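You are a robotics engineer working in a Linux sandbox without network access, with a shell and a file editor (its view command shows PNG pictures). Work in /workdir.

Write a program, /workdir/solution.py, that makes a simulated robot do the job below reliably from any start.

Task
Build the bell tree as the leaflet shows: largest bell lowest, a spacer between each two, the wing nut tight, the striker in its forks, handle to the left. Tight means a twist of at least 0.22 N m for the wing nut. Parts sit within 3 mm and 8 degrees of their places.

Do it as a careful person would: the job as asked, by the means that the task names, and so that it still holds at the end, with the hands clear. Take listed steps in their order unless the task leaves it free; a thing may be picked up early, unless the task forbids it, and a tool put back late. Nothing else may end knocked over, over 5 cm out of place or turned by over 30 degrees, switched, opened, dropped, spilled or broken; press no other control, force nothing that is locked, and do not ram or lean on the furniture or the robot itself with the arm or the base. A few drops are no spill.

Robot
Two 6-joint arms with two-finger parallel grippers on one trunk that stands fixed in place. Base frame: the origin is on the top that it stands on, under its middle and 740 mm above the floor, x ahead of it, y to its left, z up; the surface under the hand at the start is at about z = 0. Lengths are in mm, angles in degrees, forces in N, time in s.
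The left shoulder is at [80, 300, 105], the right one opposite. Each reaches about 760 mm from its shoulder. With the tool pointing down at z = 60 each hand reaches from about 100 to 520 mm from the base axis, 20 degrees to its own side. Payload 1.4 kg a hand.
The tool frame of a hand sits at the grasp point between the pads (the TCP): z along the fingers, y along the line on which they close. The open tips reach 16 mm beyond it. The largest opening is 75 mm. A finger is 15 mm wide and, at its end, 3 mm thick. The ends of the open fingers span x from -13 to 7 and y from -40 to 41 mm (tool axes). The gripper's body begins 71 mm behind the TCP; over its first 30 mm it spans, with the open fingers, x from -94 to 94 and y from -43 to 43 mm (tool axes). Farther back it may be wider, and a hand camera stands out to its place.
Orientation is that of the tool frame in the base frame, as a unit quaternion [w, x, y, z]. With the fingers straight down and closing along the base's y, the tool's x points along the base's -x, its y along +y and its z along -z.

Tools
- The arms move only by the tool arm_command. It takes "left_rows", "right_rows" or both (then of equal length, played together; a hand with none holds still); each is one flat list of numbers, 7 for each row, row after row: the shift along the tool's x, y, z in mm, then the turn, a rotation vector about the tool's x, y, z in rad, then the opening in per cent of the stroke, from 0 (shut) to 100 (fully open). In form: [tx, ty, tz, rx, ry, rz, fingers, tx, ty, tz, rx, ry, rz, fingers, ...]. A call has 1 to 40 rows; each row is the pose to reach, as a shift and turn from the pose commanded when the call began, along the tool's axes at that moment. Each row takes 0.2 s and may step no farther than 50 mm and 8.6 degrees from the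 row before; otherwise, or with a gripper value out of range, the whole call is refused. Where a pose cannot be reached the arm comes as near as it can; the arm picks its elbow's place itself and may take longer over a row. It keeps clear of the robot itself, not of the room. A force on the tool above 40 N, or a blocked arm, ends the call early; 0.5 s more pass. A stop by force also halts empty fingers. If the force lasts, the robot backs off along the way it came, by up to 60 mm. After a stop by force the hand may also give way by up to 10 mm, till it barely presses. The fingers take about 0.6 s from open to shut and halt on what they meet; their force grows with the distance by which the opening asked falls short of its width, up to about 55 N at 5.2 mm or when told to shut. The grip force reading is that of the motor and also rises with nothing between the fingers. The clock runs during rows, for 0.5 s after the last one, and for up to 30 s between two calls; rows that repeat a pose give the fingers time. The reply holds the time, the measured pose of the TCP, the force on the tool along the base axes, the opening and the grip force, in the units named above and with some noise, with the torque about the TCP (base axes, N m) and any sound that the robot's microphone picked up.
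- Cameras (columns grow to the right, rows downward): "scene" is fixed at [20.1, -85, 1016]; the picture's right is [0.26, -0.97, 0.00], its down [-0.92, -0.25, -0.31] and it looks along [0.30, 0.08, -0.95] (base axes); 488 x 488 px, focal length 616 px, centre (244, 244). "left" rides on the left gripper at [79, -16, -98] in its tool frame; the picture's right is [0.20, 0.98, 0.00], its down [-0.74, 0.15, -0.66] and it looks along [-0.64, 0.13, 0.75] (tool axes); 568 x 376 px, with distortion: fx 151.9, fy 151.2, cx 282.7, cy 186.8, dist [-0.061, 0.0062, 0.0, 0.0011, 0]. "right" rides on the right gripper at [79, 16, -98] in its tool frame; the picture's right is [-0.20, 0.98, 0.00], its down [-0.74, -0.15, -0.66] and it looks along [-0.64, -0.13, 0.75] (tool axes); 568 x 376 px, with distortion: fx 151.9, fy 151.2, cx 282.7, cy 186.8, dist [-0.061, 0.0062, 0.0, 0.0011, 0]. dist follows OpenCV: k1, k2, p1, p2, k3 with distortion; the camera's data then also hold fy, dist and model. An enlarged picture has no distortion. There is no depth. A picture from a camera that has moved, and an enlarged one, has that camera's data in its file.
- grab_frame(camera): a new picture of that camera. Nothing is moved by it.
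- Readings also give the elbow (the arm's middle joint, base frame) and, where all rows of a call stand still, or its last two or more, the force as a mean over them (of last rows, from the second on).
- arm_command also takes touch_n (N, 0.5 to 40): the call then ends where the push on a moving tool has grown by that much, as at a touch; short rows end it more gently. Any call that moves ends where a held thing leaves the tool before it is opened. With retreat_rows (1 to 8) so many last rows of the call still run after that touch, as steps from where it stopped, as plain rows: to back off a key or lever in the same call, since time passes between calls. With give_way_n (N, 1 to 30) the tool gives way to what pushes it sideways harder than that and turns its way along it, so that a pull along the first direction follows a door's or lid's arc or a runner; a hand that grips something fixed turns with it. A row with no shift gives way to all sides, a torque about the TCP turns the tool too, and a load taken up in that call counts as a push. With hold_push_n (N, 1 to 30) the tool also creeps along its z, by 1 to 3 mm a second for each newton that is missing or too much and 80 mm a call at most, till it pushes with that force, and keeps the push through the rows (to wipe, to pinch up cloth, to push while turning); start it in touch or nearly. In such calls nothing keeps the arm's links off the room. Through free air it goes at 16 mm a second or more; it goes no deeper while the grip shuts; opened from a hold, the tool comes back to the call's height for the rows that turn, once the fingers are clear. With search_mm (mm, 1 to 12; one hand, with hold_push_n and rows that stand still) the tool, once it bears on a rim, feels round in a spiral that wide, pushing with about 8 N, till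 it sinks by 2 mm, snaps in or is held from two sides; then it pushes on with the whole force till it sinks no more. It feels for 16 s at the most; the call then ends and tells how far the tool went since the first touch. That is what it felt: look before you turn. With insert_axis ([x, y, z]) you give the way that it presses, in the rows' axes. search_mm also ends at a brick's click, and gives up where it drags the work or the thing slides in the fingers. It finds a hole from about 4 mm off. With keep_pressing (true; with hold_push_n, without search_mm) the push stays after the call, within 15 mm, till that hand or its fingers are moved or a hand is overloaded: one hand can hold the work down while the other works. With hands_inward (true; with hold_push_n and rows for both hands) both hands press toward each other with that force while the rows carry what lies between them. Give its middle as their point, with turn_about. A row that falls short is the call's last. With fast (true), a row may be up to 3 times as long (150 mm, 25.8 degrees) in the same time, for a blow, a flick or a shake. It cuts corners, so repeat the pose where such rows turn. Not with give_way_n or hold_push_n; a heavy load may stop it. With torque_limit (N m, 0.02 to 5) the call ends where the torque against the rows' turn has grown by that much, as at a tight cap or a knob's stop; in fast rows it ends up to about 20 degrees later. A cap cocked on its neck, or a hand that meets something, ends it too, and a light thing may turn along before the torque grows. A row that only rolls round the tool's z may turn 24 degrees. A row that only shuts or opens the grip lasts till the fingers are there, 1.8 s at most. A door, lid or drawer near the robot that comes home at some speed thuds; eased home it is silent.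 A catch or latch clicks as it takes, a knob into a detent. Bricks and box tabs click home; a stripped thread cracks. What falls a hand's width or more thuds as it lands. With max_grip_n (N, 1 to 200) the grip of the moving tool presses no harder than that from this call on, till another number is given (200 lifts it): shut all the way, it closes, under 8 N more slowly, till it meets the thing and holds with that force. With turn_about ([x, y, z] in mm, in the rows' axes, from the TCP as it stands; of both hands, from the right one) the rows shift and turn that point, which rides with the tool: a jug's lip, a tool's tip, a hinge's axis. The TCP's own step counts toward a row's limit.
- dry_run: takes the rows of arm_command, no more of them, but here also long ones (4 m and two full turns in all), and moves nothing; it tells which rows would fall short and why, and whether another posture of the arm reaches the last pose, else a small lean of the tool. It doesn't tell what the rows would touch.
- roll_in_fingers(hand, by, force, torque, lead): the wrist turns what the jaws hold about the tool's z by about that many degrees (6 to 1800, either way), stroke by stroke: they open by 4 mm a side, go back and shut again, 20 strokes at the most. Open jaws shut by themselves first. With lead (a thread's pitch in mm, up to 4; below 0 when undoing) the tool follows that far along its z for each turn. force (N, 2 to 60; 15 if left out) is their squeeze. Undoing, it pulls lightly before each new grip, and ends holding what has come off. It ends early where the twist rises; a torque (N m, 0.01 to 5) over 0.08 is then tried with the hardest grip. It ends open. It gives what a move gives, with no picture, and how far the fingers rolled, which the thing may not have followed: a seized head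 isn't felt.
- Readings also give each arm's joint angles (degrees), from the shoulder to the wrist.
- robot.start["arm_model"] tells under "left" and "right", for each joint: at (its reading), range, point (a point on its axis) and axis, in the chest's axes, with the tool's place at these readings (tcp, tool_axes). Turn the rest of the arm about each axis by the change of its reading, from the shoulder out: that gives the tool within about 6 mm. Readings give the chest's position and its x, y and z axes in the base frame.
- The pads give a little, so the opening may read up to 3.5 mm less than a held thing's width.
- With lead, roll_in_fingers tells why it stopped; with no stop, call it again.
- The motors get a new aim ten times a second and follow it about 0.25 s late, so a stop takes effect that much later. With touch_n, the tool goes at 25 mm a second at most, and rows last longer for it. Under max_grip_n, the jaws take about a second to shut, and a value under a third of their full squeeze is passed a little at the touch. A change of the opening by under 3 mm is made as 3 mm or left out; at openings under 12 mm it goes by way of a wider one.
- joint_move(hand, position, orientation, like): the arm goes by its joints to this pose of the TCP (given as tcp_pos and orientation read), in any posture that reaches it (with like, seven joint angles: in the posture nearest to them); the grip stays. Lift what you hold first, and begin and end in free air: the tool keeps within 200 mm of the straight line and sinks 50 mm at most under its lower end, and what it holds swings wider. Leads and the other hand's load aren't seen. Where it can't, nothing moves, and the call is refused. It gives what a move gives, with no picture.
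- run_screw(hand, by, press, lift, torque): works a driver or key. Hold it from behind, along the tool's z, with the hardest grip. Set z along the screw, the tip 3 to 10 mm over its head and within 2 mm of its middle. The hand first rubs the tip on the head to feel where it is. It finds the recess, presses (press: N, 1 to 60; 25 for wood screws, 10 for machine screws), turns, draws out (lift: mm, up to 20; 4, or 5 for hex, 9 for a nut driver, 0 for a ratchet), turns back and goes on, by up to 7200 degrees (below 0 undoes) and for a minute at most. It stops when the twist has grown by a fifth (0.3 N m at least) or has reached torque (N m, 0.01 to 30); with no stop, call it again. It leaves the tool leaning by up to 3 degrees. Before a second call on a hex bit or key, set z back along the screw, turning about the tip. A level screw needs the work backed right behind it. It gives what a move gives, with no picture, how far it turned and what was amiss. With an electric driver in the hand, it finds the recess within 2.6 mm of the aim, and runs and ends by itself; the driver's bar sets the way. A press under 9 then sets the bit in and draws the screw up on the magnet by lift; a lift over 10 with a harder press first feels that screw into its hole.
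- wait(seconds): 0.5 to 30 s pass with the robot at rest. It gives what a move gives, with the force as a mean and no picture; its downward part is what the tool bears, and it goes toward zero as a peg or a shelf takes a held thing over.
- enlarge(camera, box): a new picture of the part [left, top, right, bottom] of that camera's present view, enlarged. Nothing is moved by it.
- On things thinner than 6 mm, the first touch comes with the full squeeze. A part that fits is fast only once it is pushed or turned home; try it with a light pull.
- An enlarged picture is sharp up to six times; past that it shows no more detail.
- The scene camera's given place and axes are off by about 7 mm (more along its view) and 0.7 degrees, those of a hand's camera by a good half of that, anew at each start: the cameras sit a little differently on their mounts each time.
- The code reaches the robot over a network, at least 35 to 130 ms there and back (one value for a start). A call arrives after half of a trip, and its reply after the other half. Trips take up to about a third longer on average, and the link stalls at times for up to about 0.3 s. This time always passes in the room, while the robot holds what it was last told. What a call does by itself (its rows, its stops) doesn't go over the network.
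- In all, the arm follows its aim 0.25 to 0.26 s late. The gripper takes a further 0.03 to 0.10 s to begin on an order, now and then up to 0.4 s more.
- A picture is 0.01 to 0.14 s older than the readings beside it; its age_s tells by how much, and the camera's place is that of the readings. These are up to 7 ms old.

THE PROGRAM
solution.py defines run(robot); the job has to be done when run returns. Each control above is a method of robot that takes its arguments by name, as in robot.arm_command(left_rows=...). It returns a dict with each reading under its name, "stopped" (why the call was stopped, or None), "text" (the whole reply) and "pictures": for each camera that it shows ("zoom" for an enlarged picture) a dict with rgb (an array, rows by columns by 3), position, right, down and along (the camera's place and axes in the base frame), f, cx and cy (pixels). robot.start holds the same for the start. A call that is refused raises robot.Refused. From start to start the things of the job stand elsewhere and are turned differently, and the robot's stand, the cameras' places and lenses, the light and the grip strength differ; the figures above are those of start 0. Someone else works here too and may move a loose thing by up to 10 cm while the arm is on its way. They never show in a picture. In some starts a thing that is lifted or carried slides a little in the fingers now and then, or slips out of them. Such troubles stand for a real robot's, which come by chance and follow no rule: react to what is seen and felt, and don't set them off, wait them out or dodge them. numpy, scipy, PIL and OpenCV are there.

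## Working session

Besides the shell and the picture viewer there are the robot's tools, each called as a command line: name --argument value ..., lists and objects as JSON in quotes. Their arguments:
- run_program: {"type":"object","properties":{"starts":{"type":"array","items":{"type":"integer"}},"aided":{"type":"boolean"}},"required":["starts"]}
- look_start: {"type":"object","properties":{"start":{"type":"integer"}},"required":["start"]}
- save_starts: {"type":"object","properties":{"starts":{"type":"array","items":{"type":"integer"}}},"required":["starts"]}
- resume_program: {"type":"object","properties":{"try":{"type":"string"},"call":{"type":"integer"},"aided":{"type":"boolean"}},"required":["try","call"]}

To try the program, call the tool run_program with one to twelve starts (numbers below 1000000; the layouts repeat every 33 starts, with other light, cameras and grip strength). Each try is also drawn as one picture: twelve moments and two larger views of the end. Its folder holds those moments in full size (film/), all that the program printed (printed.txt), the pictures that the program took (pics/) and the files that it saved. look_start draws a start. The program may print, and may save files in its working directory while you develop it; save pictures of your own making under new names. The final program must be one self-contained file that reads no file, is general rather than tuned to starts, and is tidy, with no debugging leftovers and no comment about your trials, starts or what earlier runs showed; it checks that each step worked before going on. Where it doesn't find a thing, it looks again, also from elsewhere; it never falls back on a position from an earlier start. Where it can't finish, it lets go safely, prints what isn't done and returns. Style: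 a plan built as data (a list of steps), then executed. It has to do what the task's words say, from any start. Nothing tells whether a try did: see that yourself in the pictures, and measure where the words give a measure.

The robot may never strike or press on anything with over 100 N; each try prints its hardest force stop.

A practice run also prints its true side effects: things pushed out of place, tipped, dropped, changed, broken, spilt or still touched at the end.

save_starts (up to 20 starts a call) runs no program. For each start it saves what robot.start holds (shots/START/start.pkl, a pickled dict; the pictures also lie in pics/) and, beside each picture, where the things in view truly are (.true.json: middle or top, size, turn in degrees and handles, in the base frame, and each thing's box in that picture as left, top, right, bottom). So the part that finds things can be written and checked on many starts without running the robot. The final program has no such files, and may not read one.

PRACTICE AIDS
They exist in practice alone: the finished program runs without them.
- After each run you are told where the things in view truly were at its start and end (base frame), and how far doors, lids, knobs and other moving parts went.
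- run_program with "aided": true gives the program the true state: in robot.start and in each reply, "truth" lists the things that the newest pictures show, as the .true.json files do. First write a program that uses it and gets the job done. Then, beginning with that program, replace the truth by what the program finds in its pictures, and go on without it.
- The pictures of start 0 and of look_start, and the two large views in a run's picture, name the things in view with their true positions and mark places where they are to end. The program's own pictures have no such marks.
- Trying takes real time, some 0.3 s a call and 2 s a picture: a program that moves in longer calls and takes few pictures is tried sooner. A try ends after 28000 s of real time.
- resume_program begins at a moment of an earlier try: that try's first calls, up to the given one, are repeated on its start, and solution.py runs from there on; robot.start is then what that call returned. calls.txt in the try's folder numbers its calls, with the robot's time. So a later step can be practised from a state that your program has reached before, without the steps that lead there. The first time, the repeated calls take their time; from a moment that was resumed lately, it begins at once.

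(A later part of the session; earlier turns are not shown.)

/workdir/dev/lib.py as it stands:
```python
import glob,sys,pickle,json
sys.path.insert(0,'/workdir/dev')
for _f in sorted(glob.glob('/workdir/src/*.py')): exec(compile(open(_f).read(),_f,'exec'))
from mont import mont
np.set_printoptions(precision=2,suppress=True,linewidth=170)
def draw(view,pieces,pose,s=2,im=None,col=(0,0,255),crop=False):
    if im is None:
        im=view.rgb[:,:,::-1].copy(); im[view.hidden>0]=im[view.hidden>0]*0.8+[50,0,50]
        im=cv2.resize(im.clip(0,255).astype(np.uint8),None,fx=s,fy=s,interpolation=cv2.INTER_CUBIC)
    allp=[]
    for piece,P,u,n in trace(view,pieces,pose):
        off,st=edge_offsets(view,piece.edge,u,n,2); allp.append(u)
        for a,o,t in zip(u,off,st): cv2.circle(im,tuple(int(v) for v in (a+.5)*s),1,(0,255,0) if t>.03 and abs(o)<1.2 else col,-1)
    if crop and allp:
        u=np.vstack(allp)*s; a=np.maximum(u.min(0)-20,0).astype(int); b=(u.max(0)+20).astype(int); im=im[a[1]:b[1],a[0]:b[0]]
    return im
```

```bash
cd /workdir && cat dev/watch.py; cat dev/fake.py; sed -n '/^708 /,$p' runs/054_start132/log.txt | cut -c1-170 | head -90
```

```text
for n in ('fit_stand','inspect','sight_held'): watch(Bench,n,args=False)
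for n in ('calibrate','find_stand','scan'): watch(Bench,n,True)
watch(Bench,'sight_near',args=False)
watch(Arm,'find_fingertips'); watch(None,'guess_leaflet',args=False); watch(None,'guess_stand')
for n in ('take','put_down','sweep','enter','find_again','recover','turn_nut'): watch(Job,n,True)
for n in ('confirm','follow_nut'): watch(Job,n)
watch(Bench,'sight_fitted',args=False); watch(Planner,'turning_way',args=False)
Grasp.__str__=lambda g:'%s lean %d turned %d bank %d short %d at %s'%(g.arm.hand,g.lean,g.turned,g.bank,g.short,g.point)
_survey=Bench.survey
def survey(s,*a,**k):
    r=_survey(s,*a,**k); log('SURVEY',len(r),'missing',s.missing(),'stand',s.stand.pose)
    for i,v in enumerate(r): cv2.imwrite('d%04d_over%d.jpg'%(P.n,i),draw(v,[],Pose()))
    return r
Bench.survey=survey
def pv(v): return dict(rgb=v.rgb.astype(np.uint8),p=v.pose.p,R=v.pose.R,f=v.f,c=v.centre,hidden=v.hidden)
def pp(p): return (p.kind,p.width,p.pose.p,p.pose.R)
_recognise=recognise
def recognise(view,guesses,reach):
    r=_recognise(view,guesses,reach)
    pickle.dump(dict(view=pv(view),guesses=[pp(g) for g in guesses],reach=reach,out=r and pp(r)),open('rec%04d.pkl'%P.n,'wb')); return r
_refit=refit_closely
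def refit_closely(view,part,slack,anchor):
    f=_refit(view,part,slack,anchor)
    log('refit',part.kind,'moved',f.pose(anchor)-part.pose(anchor),'turn',turn_of(f.pose.R@part.pose.R.T),'%.2f/%d'%(f.support,f.count))
    pickle.dump(dict(view=pv(view),part=pp(part),slack=slack,anchor=anchor),open('refit%04d.pkl'%P.n,'wb')); return f
_near=Bench.sight_near
def near(s,arm,points):
    r=_near(s,arm,points)
    if r and arm.part: log(' seat',rot_z(r.yaw-heading_of(arm.pose))@seat_at(r,arm))
    return r
Bench.sight_near=near
_fit_near=fit_near
NEAR=[None]
def fit_near(views,stand):
    f=_fit_near(views,stand); NEAR[0]=dict(views=[pv(v) for v in views],stand=(stand.pose.p,stand.pose.R),stack=[(p.kind,p.width) for p in stand.stack],out=(f.pose.p,f.pose.R),name='near%04d.pkl'%P.n)
    pickle.dump(NEAR[0],open(NEAR[0]['name'],'wb')); return f
_fit_far=fit_far
def fit_far(view,stand,guesses,doubt):
    f=_fit_far(view,stand,guesses,doubt)
    pickle.dump(dict(view=pv(view),stack=[(p.kind,p.width) for p in stand.stack],guesses=[(g.p,g.R) for g in guesses],doubt=doubt,out=(f.pose.p,f.pose.R),support=f.support),open('far%04d.pkl'%P.n,'wb')); return f
_adjust=adjust
def adjust(sightings):
    r=_adjust(sightings); log('adjust',len(sightings),'misfit %.1f'%r[2],r[1]); return r
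_move=Job.move
def move(s,arm,goal,**k):
    _move(s,arm,goal,**k); log('move z%.0f'%goal(TIP)[2],'off',rot_z(-heading_of(goal))@(arm.pose(TIP)-goal(TIP)),'%.1f deg'%size(turn_of(arm.pose.R@goal.R.T)),'op',arm.opening,*(['seat',s.bench.stand.pose.inverse()(arm.load().pose(arm.part.seat*Z))-ROD] if arm.part and not k.get('free',1) else []),'F',np.array(arm.reply[arm.hand+'_ft_force']))
Job.move=move
_swing=Job.swing
def jswing(s,arm,centre,lean,end,step,**k):
    r=_swing(s,arm,centre,lean,end,step,**k)
    log('swing to %.0f at %.0f'%(end,heading_of(arm.pose)),r,'Mz',arm.twist(),'op',arm.opening,'F',np.array(arm.reply[arm.hand+'_ft_force']),'nut',s.nut.pose); return r
Job.swing=jswing
_twist=Arm.twist
def twist(s):
    if sys._getframe(1).f_code.co_name!='jswing': log('twist',_twist(s),'h %.1f'%heading_of(s.pose),'op',s.opening)
    return _twist(s)
Arm.twist=twist
_feel=Job.feel_tip
def feel_tip(s,arm,stand,heading,aside):
    n=P.n; r=_feel(s,arm,stand,heading,aside)
    log('FEEL',arm.part.kind,arm,'h%.0f lean %d'%(heading,arm.grasp.lean),aside,'->',rot_z(r[0].yaw-heading)@seat_at(r[0],arm),'calls',P.n-n); return r
Job.feel_tip=feel_tip
watch(Job,'wobble',args=False)
class Pk(pickle.Pickler):
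    def persistent_id(s,o):
        if o is P: return 'P'
        if isinstance(o,type) and globals().get(o.__name__) is o: return o.__name__
class Un(pickle.Unpickler):
    def persistent_load(s,i): return globals()[i]
_carry=carry_out
def carry_out(job,step,troubles):
    if SKIP:
        if step.words!=SKIP[0]: return None
        SKIP.clear()
    log('STEP',step.words)
    with open('snap%04d.pkl'%P.n,'wb') as f: Pk(f).dump((step.words,P.n,job))
    r=_carry(job,step,troubles)
    if r: log('GAVE UP',r)
    return r
SKIP=[]
_Job=Job
def new_job(robot):
    if 'scene' in robot.start.get('pictures',{}): return _Job(robot)
    path=open('/workdir/dev/resume.txt').read().strip()
    words,P.n,job=Un(open(path,'rb')).load(); SKIP.append(words)
    k=int(path.split('start')[1].split('/')[0])%33
    robot.start=pickle.load(open(f'/workdir/shots/{k}/start.pkl','rb'))
    fresh=_Job(robot)
    for p in job.bench.parts+job.bench.fitted: vars(p).update(vars(Part(p.kind,p.pose,p.width)))
    for a in job.bench.arms:
        if a.grasp: vars(a.grasp).setdefault('short',0); vars(a.grasp).setdefault('good',True)
    for old,new in ((job,fresh),(job.bench,fresh.bench),(job.planner,fresh.planner),*zip(job.bench.arms,fresh.bench.arms)):
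        for key,v in vars(new).items(): vars(old).setdefault(key,v)
    return job
_send=Arm.send
def send(s,commands,*a,**k):
    r=_send(s,commands,*a,**k)
    if not r and 'torque grew' not in s.reply['stopped']:
        log('  AT',s.pose,'q',s.q,'F',np.array(s.reply[s.hand+'_ft_force']),'op',s.opening)
        with open('stops.txt','a') as f: print(P.n,s.reply['text'],np.array(commands),file=f)
    return r
Arm.send=send
"""Kinematic simulation of the plan from a real survey: perception is perfect, moves teleport."""
import sys; sys.path.insert(0,'/workdir/dev')
from snap import *
import lib,re,os
OUT=[]
def note(s): OUT.append(s)
RND=np.random.RandomState(0)
def follow(s,path,pace=45,hold=1,free=True,**o):
    if len(path): s.q=np.array(path[-1])+RND.normal(0,.1,6)
    s.sent=s.q; return True
def settle(s,goal,within=1.2,tries=6):
    q=s.solve(goal)
    if joint_room(q)>-1: s.q=q+RND.normal(0,.04,6)
    return pose_gap(s.pose,goal)
def grip(s,opening,**o):
    s.asked_opening=opening; s.opening=opening or s.grasp.width-.5; return s.opening
Arm.follow,Arm.settle,Arm.grip=follow,settle,grip
Arm.relax=Arm.rest=lambda s,*a: None
Arm.refuses=lambda s,pose,stays: BENCH[0].space(s,38,other=parked(BENCH[0].other(s))).berth(pose)<BERTH
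BERTH=float(os.environ.get('BERTH',-3)); BENCH=[None]
class F:
    def __init__(s,pose): s.pose,s.support,s.count=pose,1,100
Bench.look=lambda s,*a,**k: None
lib.refit_closely=lambda view,part,slack,anchor: F(part.pose.shifted(RND.normal(0,.6,3)*[1,1,0]))
def inspect(s,arm,guesses,doubt):
    p=guesses[0]; return p.at(p.pose.shifted(RND.normal(0,2,3)*[1,1,0]))
Bench.inspect=inspect
def sight_held(s,arm):
    if RND.rand()<.5: arm.held=arm.held.turned(turn(RND.normal(0,[.5,1.5,.5])),arm.held(arm.grasp.point)).shifted(RND.normal(0,.5,3)*[1,0,1])
    return True
Bench.sight_held=sight_held
Bench.sight_near=lambda s,arm,points: s.stand.pose
Bench.sight_stand=lambda s,arm: s.stand.pose
Bench.sight_fitted=lambda s,arm,part,places,slack,support=0: s.stand.pose@places[0]
Bench.survey=lambda s,*a,**k: []
Job.bear_down=lambda s,arm,pose: s.move(arm,pose.shifted(-6*Z)) or s.move(arm,pose)
_feel=Job.feel_tip
Job.feel_tip=lambda s,arm,stand,heading,aside: (_feel(s,arm,stand,heading,aside)[0],ROD_TOP if aside[1]==5 else 160)
Job.striker_miss=lambda s,arm: 0
Job.follow_nut=lambda s,arm,trust=0: None
def turn_nut(s,arm,centre,lean,low):
    s.swing(arm,centre,lean,low,3); s.strokes=getattr(s,'strokes',0)+1; return s.strokes>3
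Job.turn_nut=turn_nut
_tn=Job.tighten_nut
def tighten(s):
    Arm.grip=lambda a,o,**k: (setattr(a,'asked_opening',o),setattr(a,'opening',o or NUT_HOLDS[sys._getframe(1).f_locals['turned']]),a.opening)[2]
    try: _tn(s)
    finally: Arm.grip=grip
Job.tighten_nut=tighten
def wrap_(name,f):
    g=getattr(Job,name)
    def h(s,*a): f(s,*a); return g(s,*a)
    setattr(Job,name,h)
wrap_('take',lambda s,p,g: note('%s%d'%(g.arm.hand[0],g.lean)+('b%d'%g.bank)*bool(g.bank)+'s'*bool(g.short)+('x%d'%g.point[0])*(p.kind=='striker')))
wrap_('put_down',lambda s,a: note('PUT')); wrap_('sweep',lambda s,*a: note('SWEEP'))
def first_snap(run):
    return int(re.search(r'^(\d+) .*STEP put the 96',open('/workdir/runs/%s/log.txt'%run).read(),re.M).group(1))
def simulate(run,seed=0,change=None,only=None):
    job=load(run,first_snap(run)); b=BENCH[0]=job.bench; RND.seed(seed); b.random.seed(seed); OUT.clear(); t=time.process_time(); ok=True
    if change: change(job)
    for step in make_plan(job)[4:]:
        if only and not any(w in step.words for w in only):
            if step.arguments:
                p=job.loose(*step.arguments)[0]; b.parts.remove(p); b.fitted.append(p); b.stand.stack.append(p)
            elif 'start the' in step.words:
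                p=job.nut=job.loose('nut',0)[0]; b.parts.remove(p); b.fitted.append(p); p.pose=b.stand.pose@nut_places(NUT_START)[0]
            continue
        note('|'+(str(step.arguments[1] or 's') if step.arguments else step.words.split()[0]))
        def action(step=step):
            try: step.action(*step.arguments)
            except Trouble as e: note('[%s]'%e); raise
        if carry_out(job,Step('',action),(Trouble,)): ok=False; break
    return ('ok  ' if ok else 'FAIL')+' %s L%d s%d '%(run,int(run.split('start')[1])%33,seed)+' '.join(OUT)+' %.0fs'%(time.process_time()-t)
if __name__=='__main__':
    for run in sys.argv[1:]: print(simulate(run,int(os.environ.get('SEED',0))),flush=True)
708 881s sight_fitted -> <[376.5  -6.  143.5] y-159 t1> 0.89/146 
708 881s STEP start the wing nut on the thread
713 881s > take nut<[190.6 207.9   6.9] y-2 t93> left lean -15 turned 180 bank 0 short 0 at [ 0.   0.  16.5]
719 893s   inspect -> nut<[187.3 206.3   7.4] y-1 t91> 0.75/244 
719 893s  confirm left nut<[187.3 206.3   7.4] y-1 t91> -> True  
722 895s  move z24 off [-0.9  0.2  0.1] 0.5 deg op 60.70 F [ 0.5 -0.1  2. ]
723 895s  refit nut moved [-1.1  0.6  0.4] turn [ 3.8  2.6 -0.1] 0.78/303
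724 897s  move z8 off [-1.1 -0.2  0.1] 0.4 deg op 60.70 F [0.6 1.4 2.1]
725 897s  refit nut moved [-0.4  0.5  1. ] turn [-0.7 -0.7  0.1] 0.86/365
732 906s  move z3 off [0.4 0.8 1.1] 0.3 deg op 60.70 F [ 2.7 -6.3 16.4]
734 911s  move z48 off [ 0.4 -0.7 -1.3] 0.3 deg op 40.50 F [-0.8  0.4 -0.7]
735 911s   refit nut moved [-1.5  0.3 -0.6] turn [-12.1   0.8  -3.2] 0.76/285
735 911s  sight_held -> True 0.78/301 0.86/365 0.76/285 
735 911s > put_down left
739 922s  move z27 off [-0.2 -0.   1.4] 0.3 deg op 40.50 F [-2.3  1.4  2.8]
740 923s  move z9 off [ 1.1 -3.3 12.5] 2.2 deg op 40.50 seat [ 188.2 -112.7   14. ] F [-3.3  1.7  4. ]
743 927s  move z60 off [-1.   3.  -6.9] 1.8 deg op 60.70 F [-0.8 -0.7 -2.1]
744 927s   inspect -> nut<[147.5  27.2  16.4] y113 t124> 0.82/185 
744 927s  confirm left nut<[147.5  27.2  16.4] y113 t124> -> False  
748 927s > take nut<[147.5  27.2  16.4] y113 t124> left lean -32 turned 180 bank -14 short 0 at [ 0.   0.  16.5]
752 935s   inspect -> nut<[147.5  26.6  13.4] y113 t126> 0.86/179 
752 935s  confirm left nut<[147.5  26.6  13.4] y113 t126> -> True  
753 937s  move z27 off [ 0.7 -0.9  1.5] 0.7 deg op 54.60 F [ 0.5 -0.3  0.7]
754 937s  refit nut moved [-2.3 -0.2  0.1] turn [-0.1 -0.1 -0.4] 0.86/231
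758 942s  move z13 off [ 0.4  1.8 -0.7] 0.5 deg op 54.60 F [0.6 3.9 3.3]
759 942s  refit nut moved [ 1.  -0.7  0.5] turn [-0.1  1.2  0.1] 0.85/255
766 951s  move z9 off [1.1 2.3 1.4] 0.9 deg op 55.00 F [13.4 19.7 27.2]
768 956s TROUBLE in take the fingers missed the nut 0.86/231 0.85/255
768 956s > recover
776 962s > take nut<[146.5  25.7  13.8] y113 t124> right lean -15 turned 180 bank 14 short 0 at [ 0.   0.  16.5]
781 974s   inspect -> nut<[140.3  27.   13.2] y169 t123> 0.85/197 
781 974s  confirm right nut<[140.3  27.   13.2] y169 t123> -> False  
789 974s > take nut<[140.3  27.   13.2] y169 t123> right lean 15 turned 180 bank 0 short 0 at [ 0.   0.  16.5]
795 984s   inspect -> nut<[143.8  29.7  11.4] y169 t122> 0.91/259 
795 984s  confirm right nut<[143.8  29.7  11.4] y169 t122> -> True  
798 988s  move z23 off [-0.3 -0.7 -1.7] 0.4 deg op 60.70 F [-1.3 -2.  -0.2]
799 988s  refit nut moved [-0.2 -0.1  0.1] turn [-0.6 -0.4 -0.6] 0.93/338
800 990s  move z7 off [-0.5 -0.5 -0.4] 0.2 deg op 60.70 F [0.5 1.1 0.6]
801 990s  refit nut moved [-0.3 -1.   0.1] turn [-0.6 -0.2 -0.5] 0.89/357
808 999s  move z1 off [ 0.3 -0.9  0.9] 0.4 deg op 60.50 F [-0.5 -2.1 11.4]
810 1003s  move z46 off [ 1.1  0.1 -1.6] 0.3 deg op 41.20 F [-0.3 -0.4 -2.9]
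811 1003s   refit nut moved [-0.1  0.4 -0.4] turn [2.  1.7 1.2] 0.83/301
811 1003s  sight_held -> True 0.93/338 0.89/356 0.83/300 
811 1003s > put_down right
817 1012s  move z26 off [ 0.2  0.7 -1. ] 0.4 deg op 41.20 F [-0.2  0.7  0.8]
818 1014s  move z8 off [ 0.5 -0.4  6.3] 0.3 deg op 41.20 seat [ 218.2 -122.2    7.5] F [-1.4 -0.9  6.2]
821 1018s  move z59 off [ 0.6  0.8 -1.1] 0.5 deg op 61.10 F [-0.3 -0.2 -1. ]
822 1018s   inspect -> nut<[119.   30.7  15.4] y81 t125> 0.86/181 
822 1018s  confirm right nut<[119.   30.7  15.4] y81 t125> -> False  
842 1018s > take nut<[119.   30.7  15.4] y81 t125> right lean 15 turned 180 bank 0 short 0 at [ 0.   0.  16.5]
849 1031s   inspect -> nut<[120.3  30.9  13.2] y83 t122> 0.90/264 
849 1031s  confirm right nut<[120.3  30.9  13.2] y83 t122> -> True  
853 1033s  move z25 off [-0.9  0.5  0. ] 1.0 deg op 61.10 F [-0.2 -0.1  1. ]
854 1033s  refit nut moved [ 0.7 -0.5 -0.8] turn [-0.2  0.4 -0.2] 0.91/294
855 1036s  move z8 off [ 0.1  0.4 -0.9] 0.3 deg op 61.10 F [0.  0.6 1.2]
856 1036s  refit nut moved [ 1.3 -0.1  0.4] turn [-1.3  1.5 -1.5] 0.89/356
857 1038s  move z2 off [-0.2 -0.6  0.5] 0.4 deg op 61.10 F [0.  0.9 4.9]
859 1042s  move z47 off [ 0.3 -0.1 -1.8] 0.2 deg op 41.20 F [-0.6 -0.5 -2.3]
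860 1042s   refit nut moved [-0.6  0.4 -0.6] turn [ 1.9  1.4 -0.3] 0.83/302
860 1042s  sight_held -> True 0.91/294 0.89/355 0.85/308 
860 1042s > put_down right
869 1052s  move z26 off [ 0.2 -0.1 -0.7] 0.3 deg op 41.20 F [-0.3  0.   0.5]
870 1053s  move z8 off [-2.  -0.5  6.8] 0.7 deg op 41.20 seat [ 220.4 -123.4    7.8] F [ 0.1 -1.7  5.6]
873 1057s  move z59 off [0.4 1.9 0. ] 0.6 deg op 61.10 F [-0.1 -0.3 -2.1]
874 1057s   inspect -> nut<[118.   30.7  15.6] y79 t125> 0.88/182 
874 1057s  confirm right nut<[118.   30.7  15.6] y79 t125> -> False  
898 1057s > take nut<[118.   30.7  15.6] y79 t125> right lean 15 turned 180 bank 0 short 0 at [ 0.   0.  16.5]
905 1070s   inspect -> nut<[121.1  30.8  13.6] y81 t122> 0.89/260 
905 1070s  confirm right nut<[121.1  30.8  13.6] y81 t122> -> True  
909 1072s  move z25 off [-1.   0.6  1. ] 0.5 deg op 61.10 F [-1.1  1.3  1.2]
910 1072s  refit nut moved [-0.1 -0.7 -1.2] turn [-0.   0.3  0.4] 0.92/296
911 1074s  move z8 off [-0.1 -0.9  0.2] 0.2 deg op 61.10 F [-0.2  0.5  0.8]
912 1074s  refit nut moved [-0.8 -0.3 -0.3] turn [-1.3  1.9 -1.1] 0.90/363
915 1079s  move z1 off [ 0.2 -0.4  0.8] 0.3 deg op 61.10 F [0.4 1.6 7.8]
917 1084s  move z46 off [ 0.8  0.4 -0.8] 0.4 deg op 41.40 F [ 0.2 -0.6 -2.1]
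918 1084s   refit nut moved [ 0.2  0.3 -0.4] turn [1.  0.  0.3] 0.82/297
918 1084s  sight_held -> True 0.92/304 0.90/363 0.82/296 
918 1084s > put_down right
926 1093s  move z26 off [-0.3  0.4 -0.2] 0.3 deg op 41.40 F [ 0.3 -0.8  0.6]
927 1095s  move z8 off [-0.5 -0.   7.3] 0.5 deg op 41.40 seat [ 218.8 -122.9    8.5] F [ 0.9 -0.5  5.6]
930 1099s  move z59 off [-0.5  2.3  1.2] 0.5 deg op 61.30 F [ 0.7 -0.4 -0.6]
931 1099s   inspect -> nut<[117.2  30.9  15.4] y79 t124> 0.88/182 
931 1099s  confirm right nut<[117.2  30.9  15.4] y79 t124> -> False  
956 1099s > take nut<[117.2  30.9  15.4] y79 t124> right lean 15 turned 180 bank 0 short 0 at [ 0.   0.  16.5]
963 1111s   inspect -> nut<[119.3  31.6  13.5] y81 t122> 0.88/257 
963 1111s  confirm right nut<[119.3  31.6  13.5] y81 t122> -> True  
971 1118s  move z25 off [ 0.5 -1.   1.3] 0.5 deg op 61.30 F [-0.2 -0.2 -1. ]
972 1118s  refit nut moved [ 2.1 -0.8  0.1] turn [-0.3  0.6 -0.5] 0.89/288
973 1120s  move z9 off [ 0.   1.1 -0.6] 0.3 deg op 61.30 F [-1.3  0.4  1.7]
974 1120s  refit nut moved [ 0.  -0.8 -0.7] turn [-1.9  1.8 -1.5] 0.92/360
```

```bash
cd /workdir && cat src/c_shapes.py; sed -n 1,166p src/h_find.py
```

```text
# ---------------------------------------------------------------- the parts' shapes

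class Piece:
    """A convex piece of a part, with the kind of edge that its outline makes in a picture.

    A piece hides the outlines of the other pieces of its layer and of the layers below.
    A flat piece hides nothing, and shows only from the side that it faces.
    """

    def __init__(self, points, edge, layer=0, weight=1.0, facing=None):
        self.points = np.asarray(points, float)
        self.edge, self.layer, self.weight, self.facing = edge, layer, weight, facing


class Body(Piece):
    """A piece that hides just what lies behind it."""

    def __init__(self, points, edge):
        super().__init__(points, edge)
        self.faces = np.unique(ConvexHull(self.points).equations.round(5), axis=0) + [0, 0, 0, 0.25]

    def covers(self, eye, points):
        start, end = self.faces @ [*eye, 1], points @ self.faces[:, :3].T + self.faces[:, 3]
        share = start / (start - end + 1e-9)
        enters = np.where(start > 0, np.where(end > 0, np.inf, share), 0).max(1)
        return enters < np.where((start <= 0) & (end > 0), share, 1).min(1)


def lathe(profile, count=48, centre=(0, 0, 0)):
    """Points on the rings (radius, height) of a round body."""
    a = np.arange(count) * 360.0 / count
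    return np.vstack([np.c_[r * cos(a), r * sin(a), np.full(count, z)] for r, z in profile]) + centre


def block(xs, ys, zs):
    return np.array(list(itertools.product(xs, ys, zs)), float)


def chamfered(radius, low, high, by):
    return [(radius - by, low), (radius, low + by), (radius, high - by), (radius - by, high)]


def mouth(radius, height, edge, facing=Z):
    return Piece(lathe([(radius, height)]), edge, layer=1, facing=facing)


BELL_WIDTHS = (96, 88, 80, 72, 64, 56)
BOSS_HEIGHT, BOSS_RADIUS, BELL_BORE_LENGTH, BORE_RADIUS = 9.0, 10.0, 11.0, 4.5
SPACER_HEIGHT, SPACER_RADIUS = 10.0, 9.5
HUB_HEIGHT, HUB_RADIUS = 10.9, 8.5
PLATE, PLATE_FOOT, FLANGE_TOP = np.array([85.3, 68.5, 17.0]), 3.2, 21.0
ROD = np.array([0.0, 13.5, 0.0])
ROD_TOP, THREAD_FOOT, SLEEVE_TOP, PITCH = 178.0, 166.0, 50.0, 1.25
FORK_X, FORK_Y, FORK_FLOOR, FORK_TOP = 35.0, -52.5, 29.0, 39.0
# The nut stands, lies on its hub, or lies on its hub and on one or both of its wings.
NUT_RESTS = [np.eye(3), rot_x(90), rot_x(90) @ rot_z(17.5), rot_x(90) @ rot_z(-17.5), rot_x(123)]


def bell_height(width):
    return 11.0 + width / 4


def bell_shape(width):
    """A bell, with the origin at the middle of its rim."""
    top, t = bell_height(width), np.linspace(0, 85, 18)
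    dome = np.c_[width / 2 * cos(t) ** 0.57, (top - BOSS_HEIGHT) * sin(t) ** 1.25]
    return [Piece(lathe(dome, 72), 'gold'),
            Piece(lathe(chamfered(BOSS_RADIUS, top - BOSS_HEIGHT - 1, top, 0.8)), 'gold'),
            mouth(BORE_RADIUS, top, 'dark')]


def spacer_shape():
    return [Piece(lathe(chamfered(SPACER_RADIUS, 0, SPACER_HEIGHT, 0.7)), 'red')]


def nut_shape():
    """The wing nut, with the origin under the middle of its hub and the wings along x."""
    def wing(side, corners, faces):
        return np.array([(side * x, 1.85 * y, z) for x, z in corners for y in faces])

    outline = [(7, 0.9), (14.2, 4.2), (21, 13.3), (21, 20), (20, 21), (14.2, 21), (7, 10.8)]
    pieces = [Body(lathe(chamfered(HUB_RADIUS, 0, HUB_HEIGHT, 0.6)), 'any')]
    pieces += [Body(wing(side, outline, (-1, 1)), 'any') for side in (1, -1)]
    for side in (1, -1):
        pieces.append(Piece(wing(side, outline[-2:], (-1, 1)), 'any', 1, facing=unit([-side, 0, 0.7])))
        pieces += [Piece(wing(side, outline, [y]), 'any', 1, facing=y * Y) for y in (1, -1)]
    return pieces + [mouth(HUB_RADIUS, HUB_HEIGHT - 0.5, 'any'), mouth(4.4, HUB_HEIGHT, 'any'), mouth(4.2, 0, 'any', -Z)]


def striker_shape():
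    """The striker, with the origin at the middle of its axis, x towards its head and a flat side down."""
    def bar(profile, count):
        return lathe(profile, count)[:, [2, 0, 1]]
    return [Piece(bar(chamfered(8.4, -87.5, -40, 1.5), 6), 'any'),
            Piece(bar(chamfered(8.25, 75.8, 87.5, 1.3), 6), 'gold'),
            Piece(bar([(2.55, -41), (2.55, 76)], 16), 'gold')]


def plate_points():
    ball = unit(np.vstack([lathe([(1, z) for z in (-1, -0.4, 0, 0.4, 1)], 16), Z, -Z]))
    corners = block((-1, 1), (-1, 1), (-1, 1))
    middle = Z * (PLATE[2] + PLATE_FOOT) / 2
    return np.vstack([middle + corner * (PLATE - middle - 3) + 3 * ball[(ball * corner > -0.01).all(1)] for corner in corners])


def fork_pieces():
    pieces = []
    for x in (-FORK_X, FORK_X):
        xs = (x - 4, x + 4)
        pieces.append(block(xs, (FORK_Y - 9, FORK_Y + 9), (PLATE[2], FORK_FLOOR)))
        for s in (-1, 1):
            pieces.append(np.vstack([block(xs, (FORK_Y + 4 * s, FORK_Y + 9 * s), (FORK_FLOOR - 1, FORK_TOP - 3.5)),
                                     block(xs, (FORK_Y + 6.5 * s, FORK_Y + 9 * s), (FORK_TOP,))]))
    return [Piece(points, 'bright', layer=1, weight=0.5) for points in pieces]


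def rod_piece(low):
    return Piece(lathe([(4, low), (4, ROD_TOP - 1.3), (2.7, ROD_TOP)], 48, ROD), 'any', layer=20)


def stand_shape(covered=SLEEVE_TOP):
    return [Piece(plate_points(), 'grey'), *fork_pieces(),
            Piece(lathe([(18, FLANGE_TOP)], 72, ROD), 'bright', layer=1),
            Piece(lathe([(9, FLANGE_TOP), (9, SLEEVE_TOP)], 48, ROD), 'any', layer=2, weight=0.5),
            rod_piece(covered)]


# ---------------------------------------------------------------- the gripper's shape

def finger_section(opening, side, z, thickness=None):
    """The corners of a cut through a finger, in the tool's frame."""
    back, face = 16.0 - z, opening / 2 + 0.2
    return block((5.0, -6.1 - 0.89 * back), (side * face, side * (face + (thickness or 2.75 + 0.18 * back))), (z,))


def finger_tips(opening):
    pieces = []
    for side in (1, -1):
        cuts = [finger_section(opening, side, z) for z in (16, -3, -1, -30)]
        pieces += [Piece(np.vstack(cuts[:2]), 'dark'), Piece(np.vstack(cuts[2:]), None)]
    return pieces


def gripper_bodies(opening):
    """Convex bodies that together cover the gripper as its own camera sees it."""
    bodies = [block((-92, 8), (-64, 64), (-69, -105)), lathe([(34, -100), (34, -200)], 16, (-44, 0, 0))]
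    for side in (1, -1):
        knee = finger_section(opening, side, -7)
        bodies.append(np.vstack([finger_section(opening, side, 16), knee]))
        bodies.append(np.vstack([knee, finger_section(opening, side, -55, 28), finger_section(opening, side, -72, 27)]))
    return bodies




# ---------------------------------------------------------------- finding things in a wide picture

def hide_robot(view, arms, within=np.inf):
    """Leave out of a view what the robot covers, as far as it is within some depth."""
    ball = unit(block(*[(-1, 0, 1)] * 3))
    bodies = [lathe([(55, 0), (55, 60)], 12), lathe([(30, 0), (30, 400)], 8)]
    for arm in arms:
        foot = arm_base(arm.hand)
        joints = [foot, *arm_chain(arm.hand, arm.q + arm.errors[:6])[0]]
        bodies += [block((-38, 38), (-102, 102), (-105, -102)) + foot, lathe([(37, -105), (37, 0)], 12, foot)]
        bodies += [np.vstack([a + 42 * ball, b + 42 * ball]) for a, b in zip(joints, joints[1:])]
        bodies += [arm.pose(body) for body in gripper_bodies(arm.opening)]
    for body in bodies:
        if -40 < view.depth(body).min() < within:
            view.hide(body)
    return view


def surfaces(view):
    """Which pixels show the table, which something golden or red, and which stand out from what is around them."""
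    rgb = cv2.GaussianBlur(view.rgb, (0, 0), 0.7) + 8
    logs = np.log(rgb)
    blue, green, light = logs[..., 2] - logs[..., 0], logs[..., 1] - logs[..., 0], np.log(rgb.mean(2))
    rays = view.rays(np.stack(np.meshgrid(*map(np.arange, view.shape[::-1])), -1))
    below = (rays[..., 2] < np.percentile(rays[..., 2], 40)) & (view.hidden == 0)
    bluest = below & (blue >= np.percentile(blue[below], 60))
    local = light - cv2.medianBlur(np.uint8(light * 45), 25) / 45
    blue, green, light = (image - np.median(image[bluest]) for image in (blue, green, light))
    red = (green < -0.55) & (green < 0.62 * blue)
    return {'table': (blue > -0.2) & (light > -1.1), 'red': red, 'gold': (blue < -1.0) & ~red,
            'steel': (blue < -0.2) & (blue > -0.9) & (light > -0.8), 'pale': light > -0.3,
            'speck': np.abs(local) > 0.17}


def table_points(view):
    """Points near the camera at which it shows the bare table."""
    points = block(*[np.arange(-375, 376, 25)] * 2, [0]) + view.pose.p * [1, 1, 0]
    pixels, table = view.project(points), cv2.erode(np.float32(surfaces(view)['table']), np.ones((15, 15)))
    return points[view.shown(pixels) & (view.depth(points) > 30) & (sample(table, pixels[None])[0] > 0.9)]


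def search(probes, xs, ys, yaws):
    """The pose on the table at which groups of points meet the most evidence, and its score.

    A probe is (points, weight, [(view, evidence)]); evidence runs from -1 to 1.
    """
    def scores(places, yaw):
        total = 0
        for points, weight, pictures in probes:
            world = np.float32(places[:, None] + points @ rot_z(yaw).T)
            found = sum(sample(evidence, view.project(world)) for view, evidence in pictures)
            total = total + weight * np.clip(found, -1, 1).mean(1)
        return total

    for _ in range(2):
        places = block(xs, ys, [0])
        table = np.array([scores(places, yaw) for yaw in yaws])
        i, j = np.unravel_index(table.argmax(), table.shape)
        pose = Pose(places[j], rot_z(yaws[i]))
        xs, ys, yaws = (best + (values[1] - values[0]) * np.linspace(-1.2, 1.2, 9)
                        for best, values in zip((*pose.p[:2], pose.yaw), (xs, ys, yaws)))
    return pose, table.max()


def evidence(view, values):
    """A blurred picture of evidence, which is 0 where the view shows nothing."""
    image = cv2.GaussianBlur(np.float32(values), (0, 0), 1.5) * (view.hidden == 0)
    image[[0, -1]] = image[:, [0, -1]] = 0
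    return view, image


def guess_stand(view):
    """The stand's pose, but for half a turn, or None."""
    seen = surfaces(view)
    plate = [evidence(view, np.where(seen['table'], -1, np.where(seen['gold'] | seen['red'], 0, 1 - 0.5 * seen['pale'])))]
    xs, ys = np.linspace(-70, 70, 4), np.linspace(-54, 54, 4)
    around = np.vstack([block(xs, (-88, 88), [5]), block((-105, 105), ys, [5])])
    x, y = view.pose.p[:2]
    pose, score = search([(block(xs, ys, [10]), 1, plate), (around, -1, plate)],
                         np.arange(70, x + 480, 15), np.arange(y - 480, y + 480, 15), np.arange(0, 180, 12))
    return pose if score > 1.2 else None


def guess_leaflet(views):
    """The leaflet's pose, by its print and by the free table before and beside it, or None."""
    printed, table = [], []
    for view in views:
        seen = surfaces(view)
        specks = cv2.blur(np.float32(seen['speck'] & ~seen['table'] & (view.hidden == 0)), (15, 15))
        paper = cv2.blur(np.float32(seen['pale'] & ~seen['table']), (15, 15)) > 0.4
        printed.append(evidence(view, np.where(seen['table'], -1, np.where(paper & (specks > 0.03), 1, -0.2))))
        table.append(evidence(view, np.where(seen['table'], 1, -1)))
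    xs = np.linspace(-190, 190, 7)
    face = block(xs, [0], np.linspace(30, 235, 4))
    ends = block((-240, 240), [0], (0, 30, 90, 150, 210))
    face[:, 1], ends[:, 1] = LEAFLET_SLOPE * face[:, 2], LEAFLET_SLOPE * ends[:, 2]
    pose, score = search([(face, 1.5, printed), (ends, -0.7, printed), (block(xs, [-18], [0]), 0.5, table),
                          (block(xs, [12], [8]), -0.5, table)],
                         np.arange(250, 750, 25), np.arange(-400, 450, 25), np.arange(-150, -9, 10))
    return pose if score > 1.2 else None


def guess_nut(view, spot, doubt):
    """The nut near a spot, upright and on its side, by its upper faces, which mirror the ceiling."""
    def mirrored(points):
        return np.vstack([points, np.array(points) * [-1, 1, 1]])

    ridge = np.array([(10, 0, 15), (13, 0, 19.3), (16, 0, 21), (19, 0, 21)])
    upright = (lathe([(6.2, HUB_HEIGHT)], 10), mirrored(ridge),
               np.vstack([mirrored(ridge + 5 * Y), mirrored(ridge - 5 * Y), block((-4, 4), (-11, 11), [HUB_HEIGHT])]))
    lying = (block((-3, 0, 3), [8], (2, 6, 10)), mirrored([(12, 1.7, 7), (13, 1.7, 13), (18, 1.7, 14), (16, 1.7, 19), (19, 1.7, 19)]),
             mirrored([(8, 1.7, 19), (12, 1.7, 24), (18, 1.7, 24), (24, 1.7, 20), (24, 1.7, 13), (19, 1.7, 7), (14, 1.7, 1)]))
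    steel = [evidence(view, np.where(surfaces(view)['steel'], 1, -1))]
    guesses, reach = [], np.arange(-doubt, doubt + 1, 2.0)
    for R in NUT_RESTS:
        nut = Part('nut', Pose()).resting(np.zeros(3), R)
        (hub, wings, around), period = (upright, 180) if nut.upright else (lying, 360)
        pose, score = search([(nut.pose(hub), 0.4, steel), (nut.pose(wings), 0.6, steel), (nut.pose(around), -0.6, steel)],
                             spot[0] + reach, spot[1] + reach, np.arange(0, period, 10))
        guesses += [nut.at(pose @ nut.pose)] * bool(score > 0.5)
    return guesses


def blobs(mask):
    """The middle, length, width and direction of each patch of a map, in cells."""
    for contour in cv2.findContours(np.uint8(mask), cv2.RETR_EXTERNAL, cv2.CHAIN_APPROX_SIMPLE)[0]:
        middle, (a, b), angle = cv2.minAreaRect(contour)
        yield np.array(middle), max(a, b) + 1, min(a, b) + 1, angle + 90 * (b > a)


def guess_parts(view, kind):
    """For each patch that may be a part of some kind, the ways in which it may lie there."""
    seen, cell = surfaces(view), 2.0
    corner = view.pose.p[:2] - 560
    plane = np.stack(np.meshgrid(*[np.arange(0, 1120, cell)] * 2), -1) + corner
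    points = np.dstack([plane, np.full(plane.shape[:2], 7.0)])
    pixels = view.project(points)
    known = view.shown(pixels) & (view.depth(points) > 30) & (plane[..., 0] > 30)
    known &= np.linalg.norm(plane - view.pose.p[:2], axis=2) < min(560, 2.2 * view.pose.p[2])
    wanted = {'bell': seen['gold'], 'spacer': seen['red'], 'striker': ~seen['table'], 'nut': ~seen['table'] | seen['speck']}
    mask = np.uint8((sample(np.float32(wanted[kind]), pixels) > 0.4) & known)
    mask = cv2.morphologyEx(mask, cv2.MORPH_CLOSE, np.ones((5, 5)))
    table = np.float32(sample(np.float32(seen['table']), pixels) > 0.5) * known

    def free_around(middle, radius):
        return sample(table, lathe([(radius / cell, 0)], 24)[None, :, :2] + middle).mean()

    guesses = []
    if kind == 'bell':
        outlines = cv2.findContours(mask, cv2.RETR_EXTERNAL, cv2.CHAIN_APPROX_SIMPLE)[0]
        room = cv2.distanceTransform(cv2.drawContours(mask, outlines, -1, 1, -1), cv2.DIST_L2, 5) * cell
        for _ in range(12):
            _, radius, _, middle = cv2.minMaxLoc(room)
            cv2.circle(room, middle, int((radius + 15) / cell), 0, -1)
            if 18 < radius < 60 and free_around(np.array(middle), radius + 14) > 0.15:
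                widths = sorted(BELL_WIDTHS, key=lambda width: abs(width - 2 * radius - 4))
                guesses.append([Part(kind, Pose([*(corner + np.array(middle) * cell), 0]), width) for width in widths])
        return guesses
    (shortest, longest), widest = {'spacer': ((12, 42), 30), 'nut': ((14, 75), 50), 'striker': ((135, 220), 45)}[kind]
    for middle, length, width, angle in sorted(blobs(mask), key=lambda blob: -blob[1] * blob[2]):
        if shortest < length * cell < longest and 6 < width * cell < widest:
            if kind == 'spacer' or free_around(middle, length * cell / 2 + 10) > 0.4:
                guesses.append(Part(kind, Pose()).restings(corner + middle * cell, angle))
    return guesses
```

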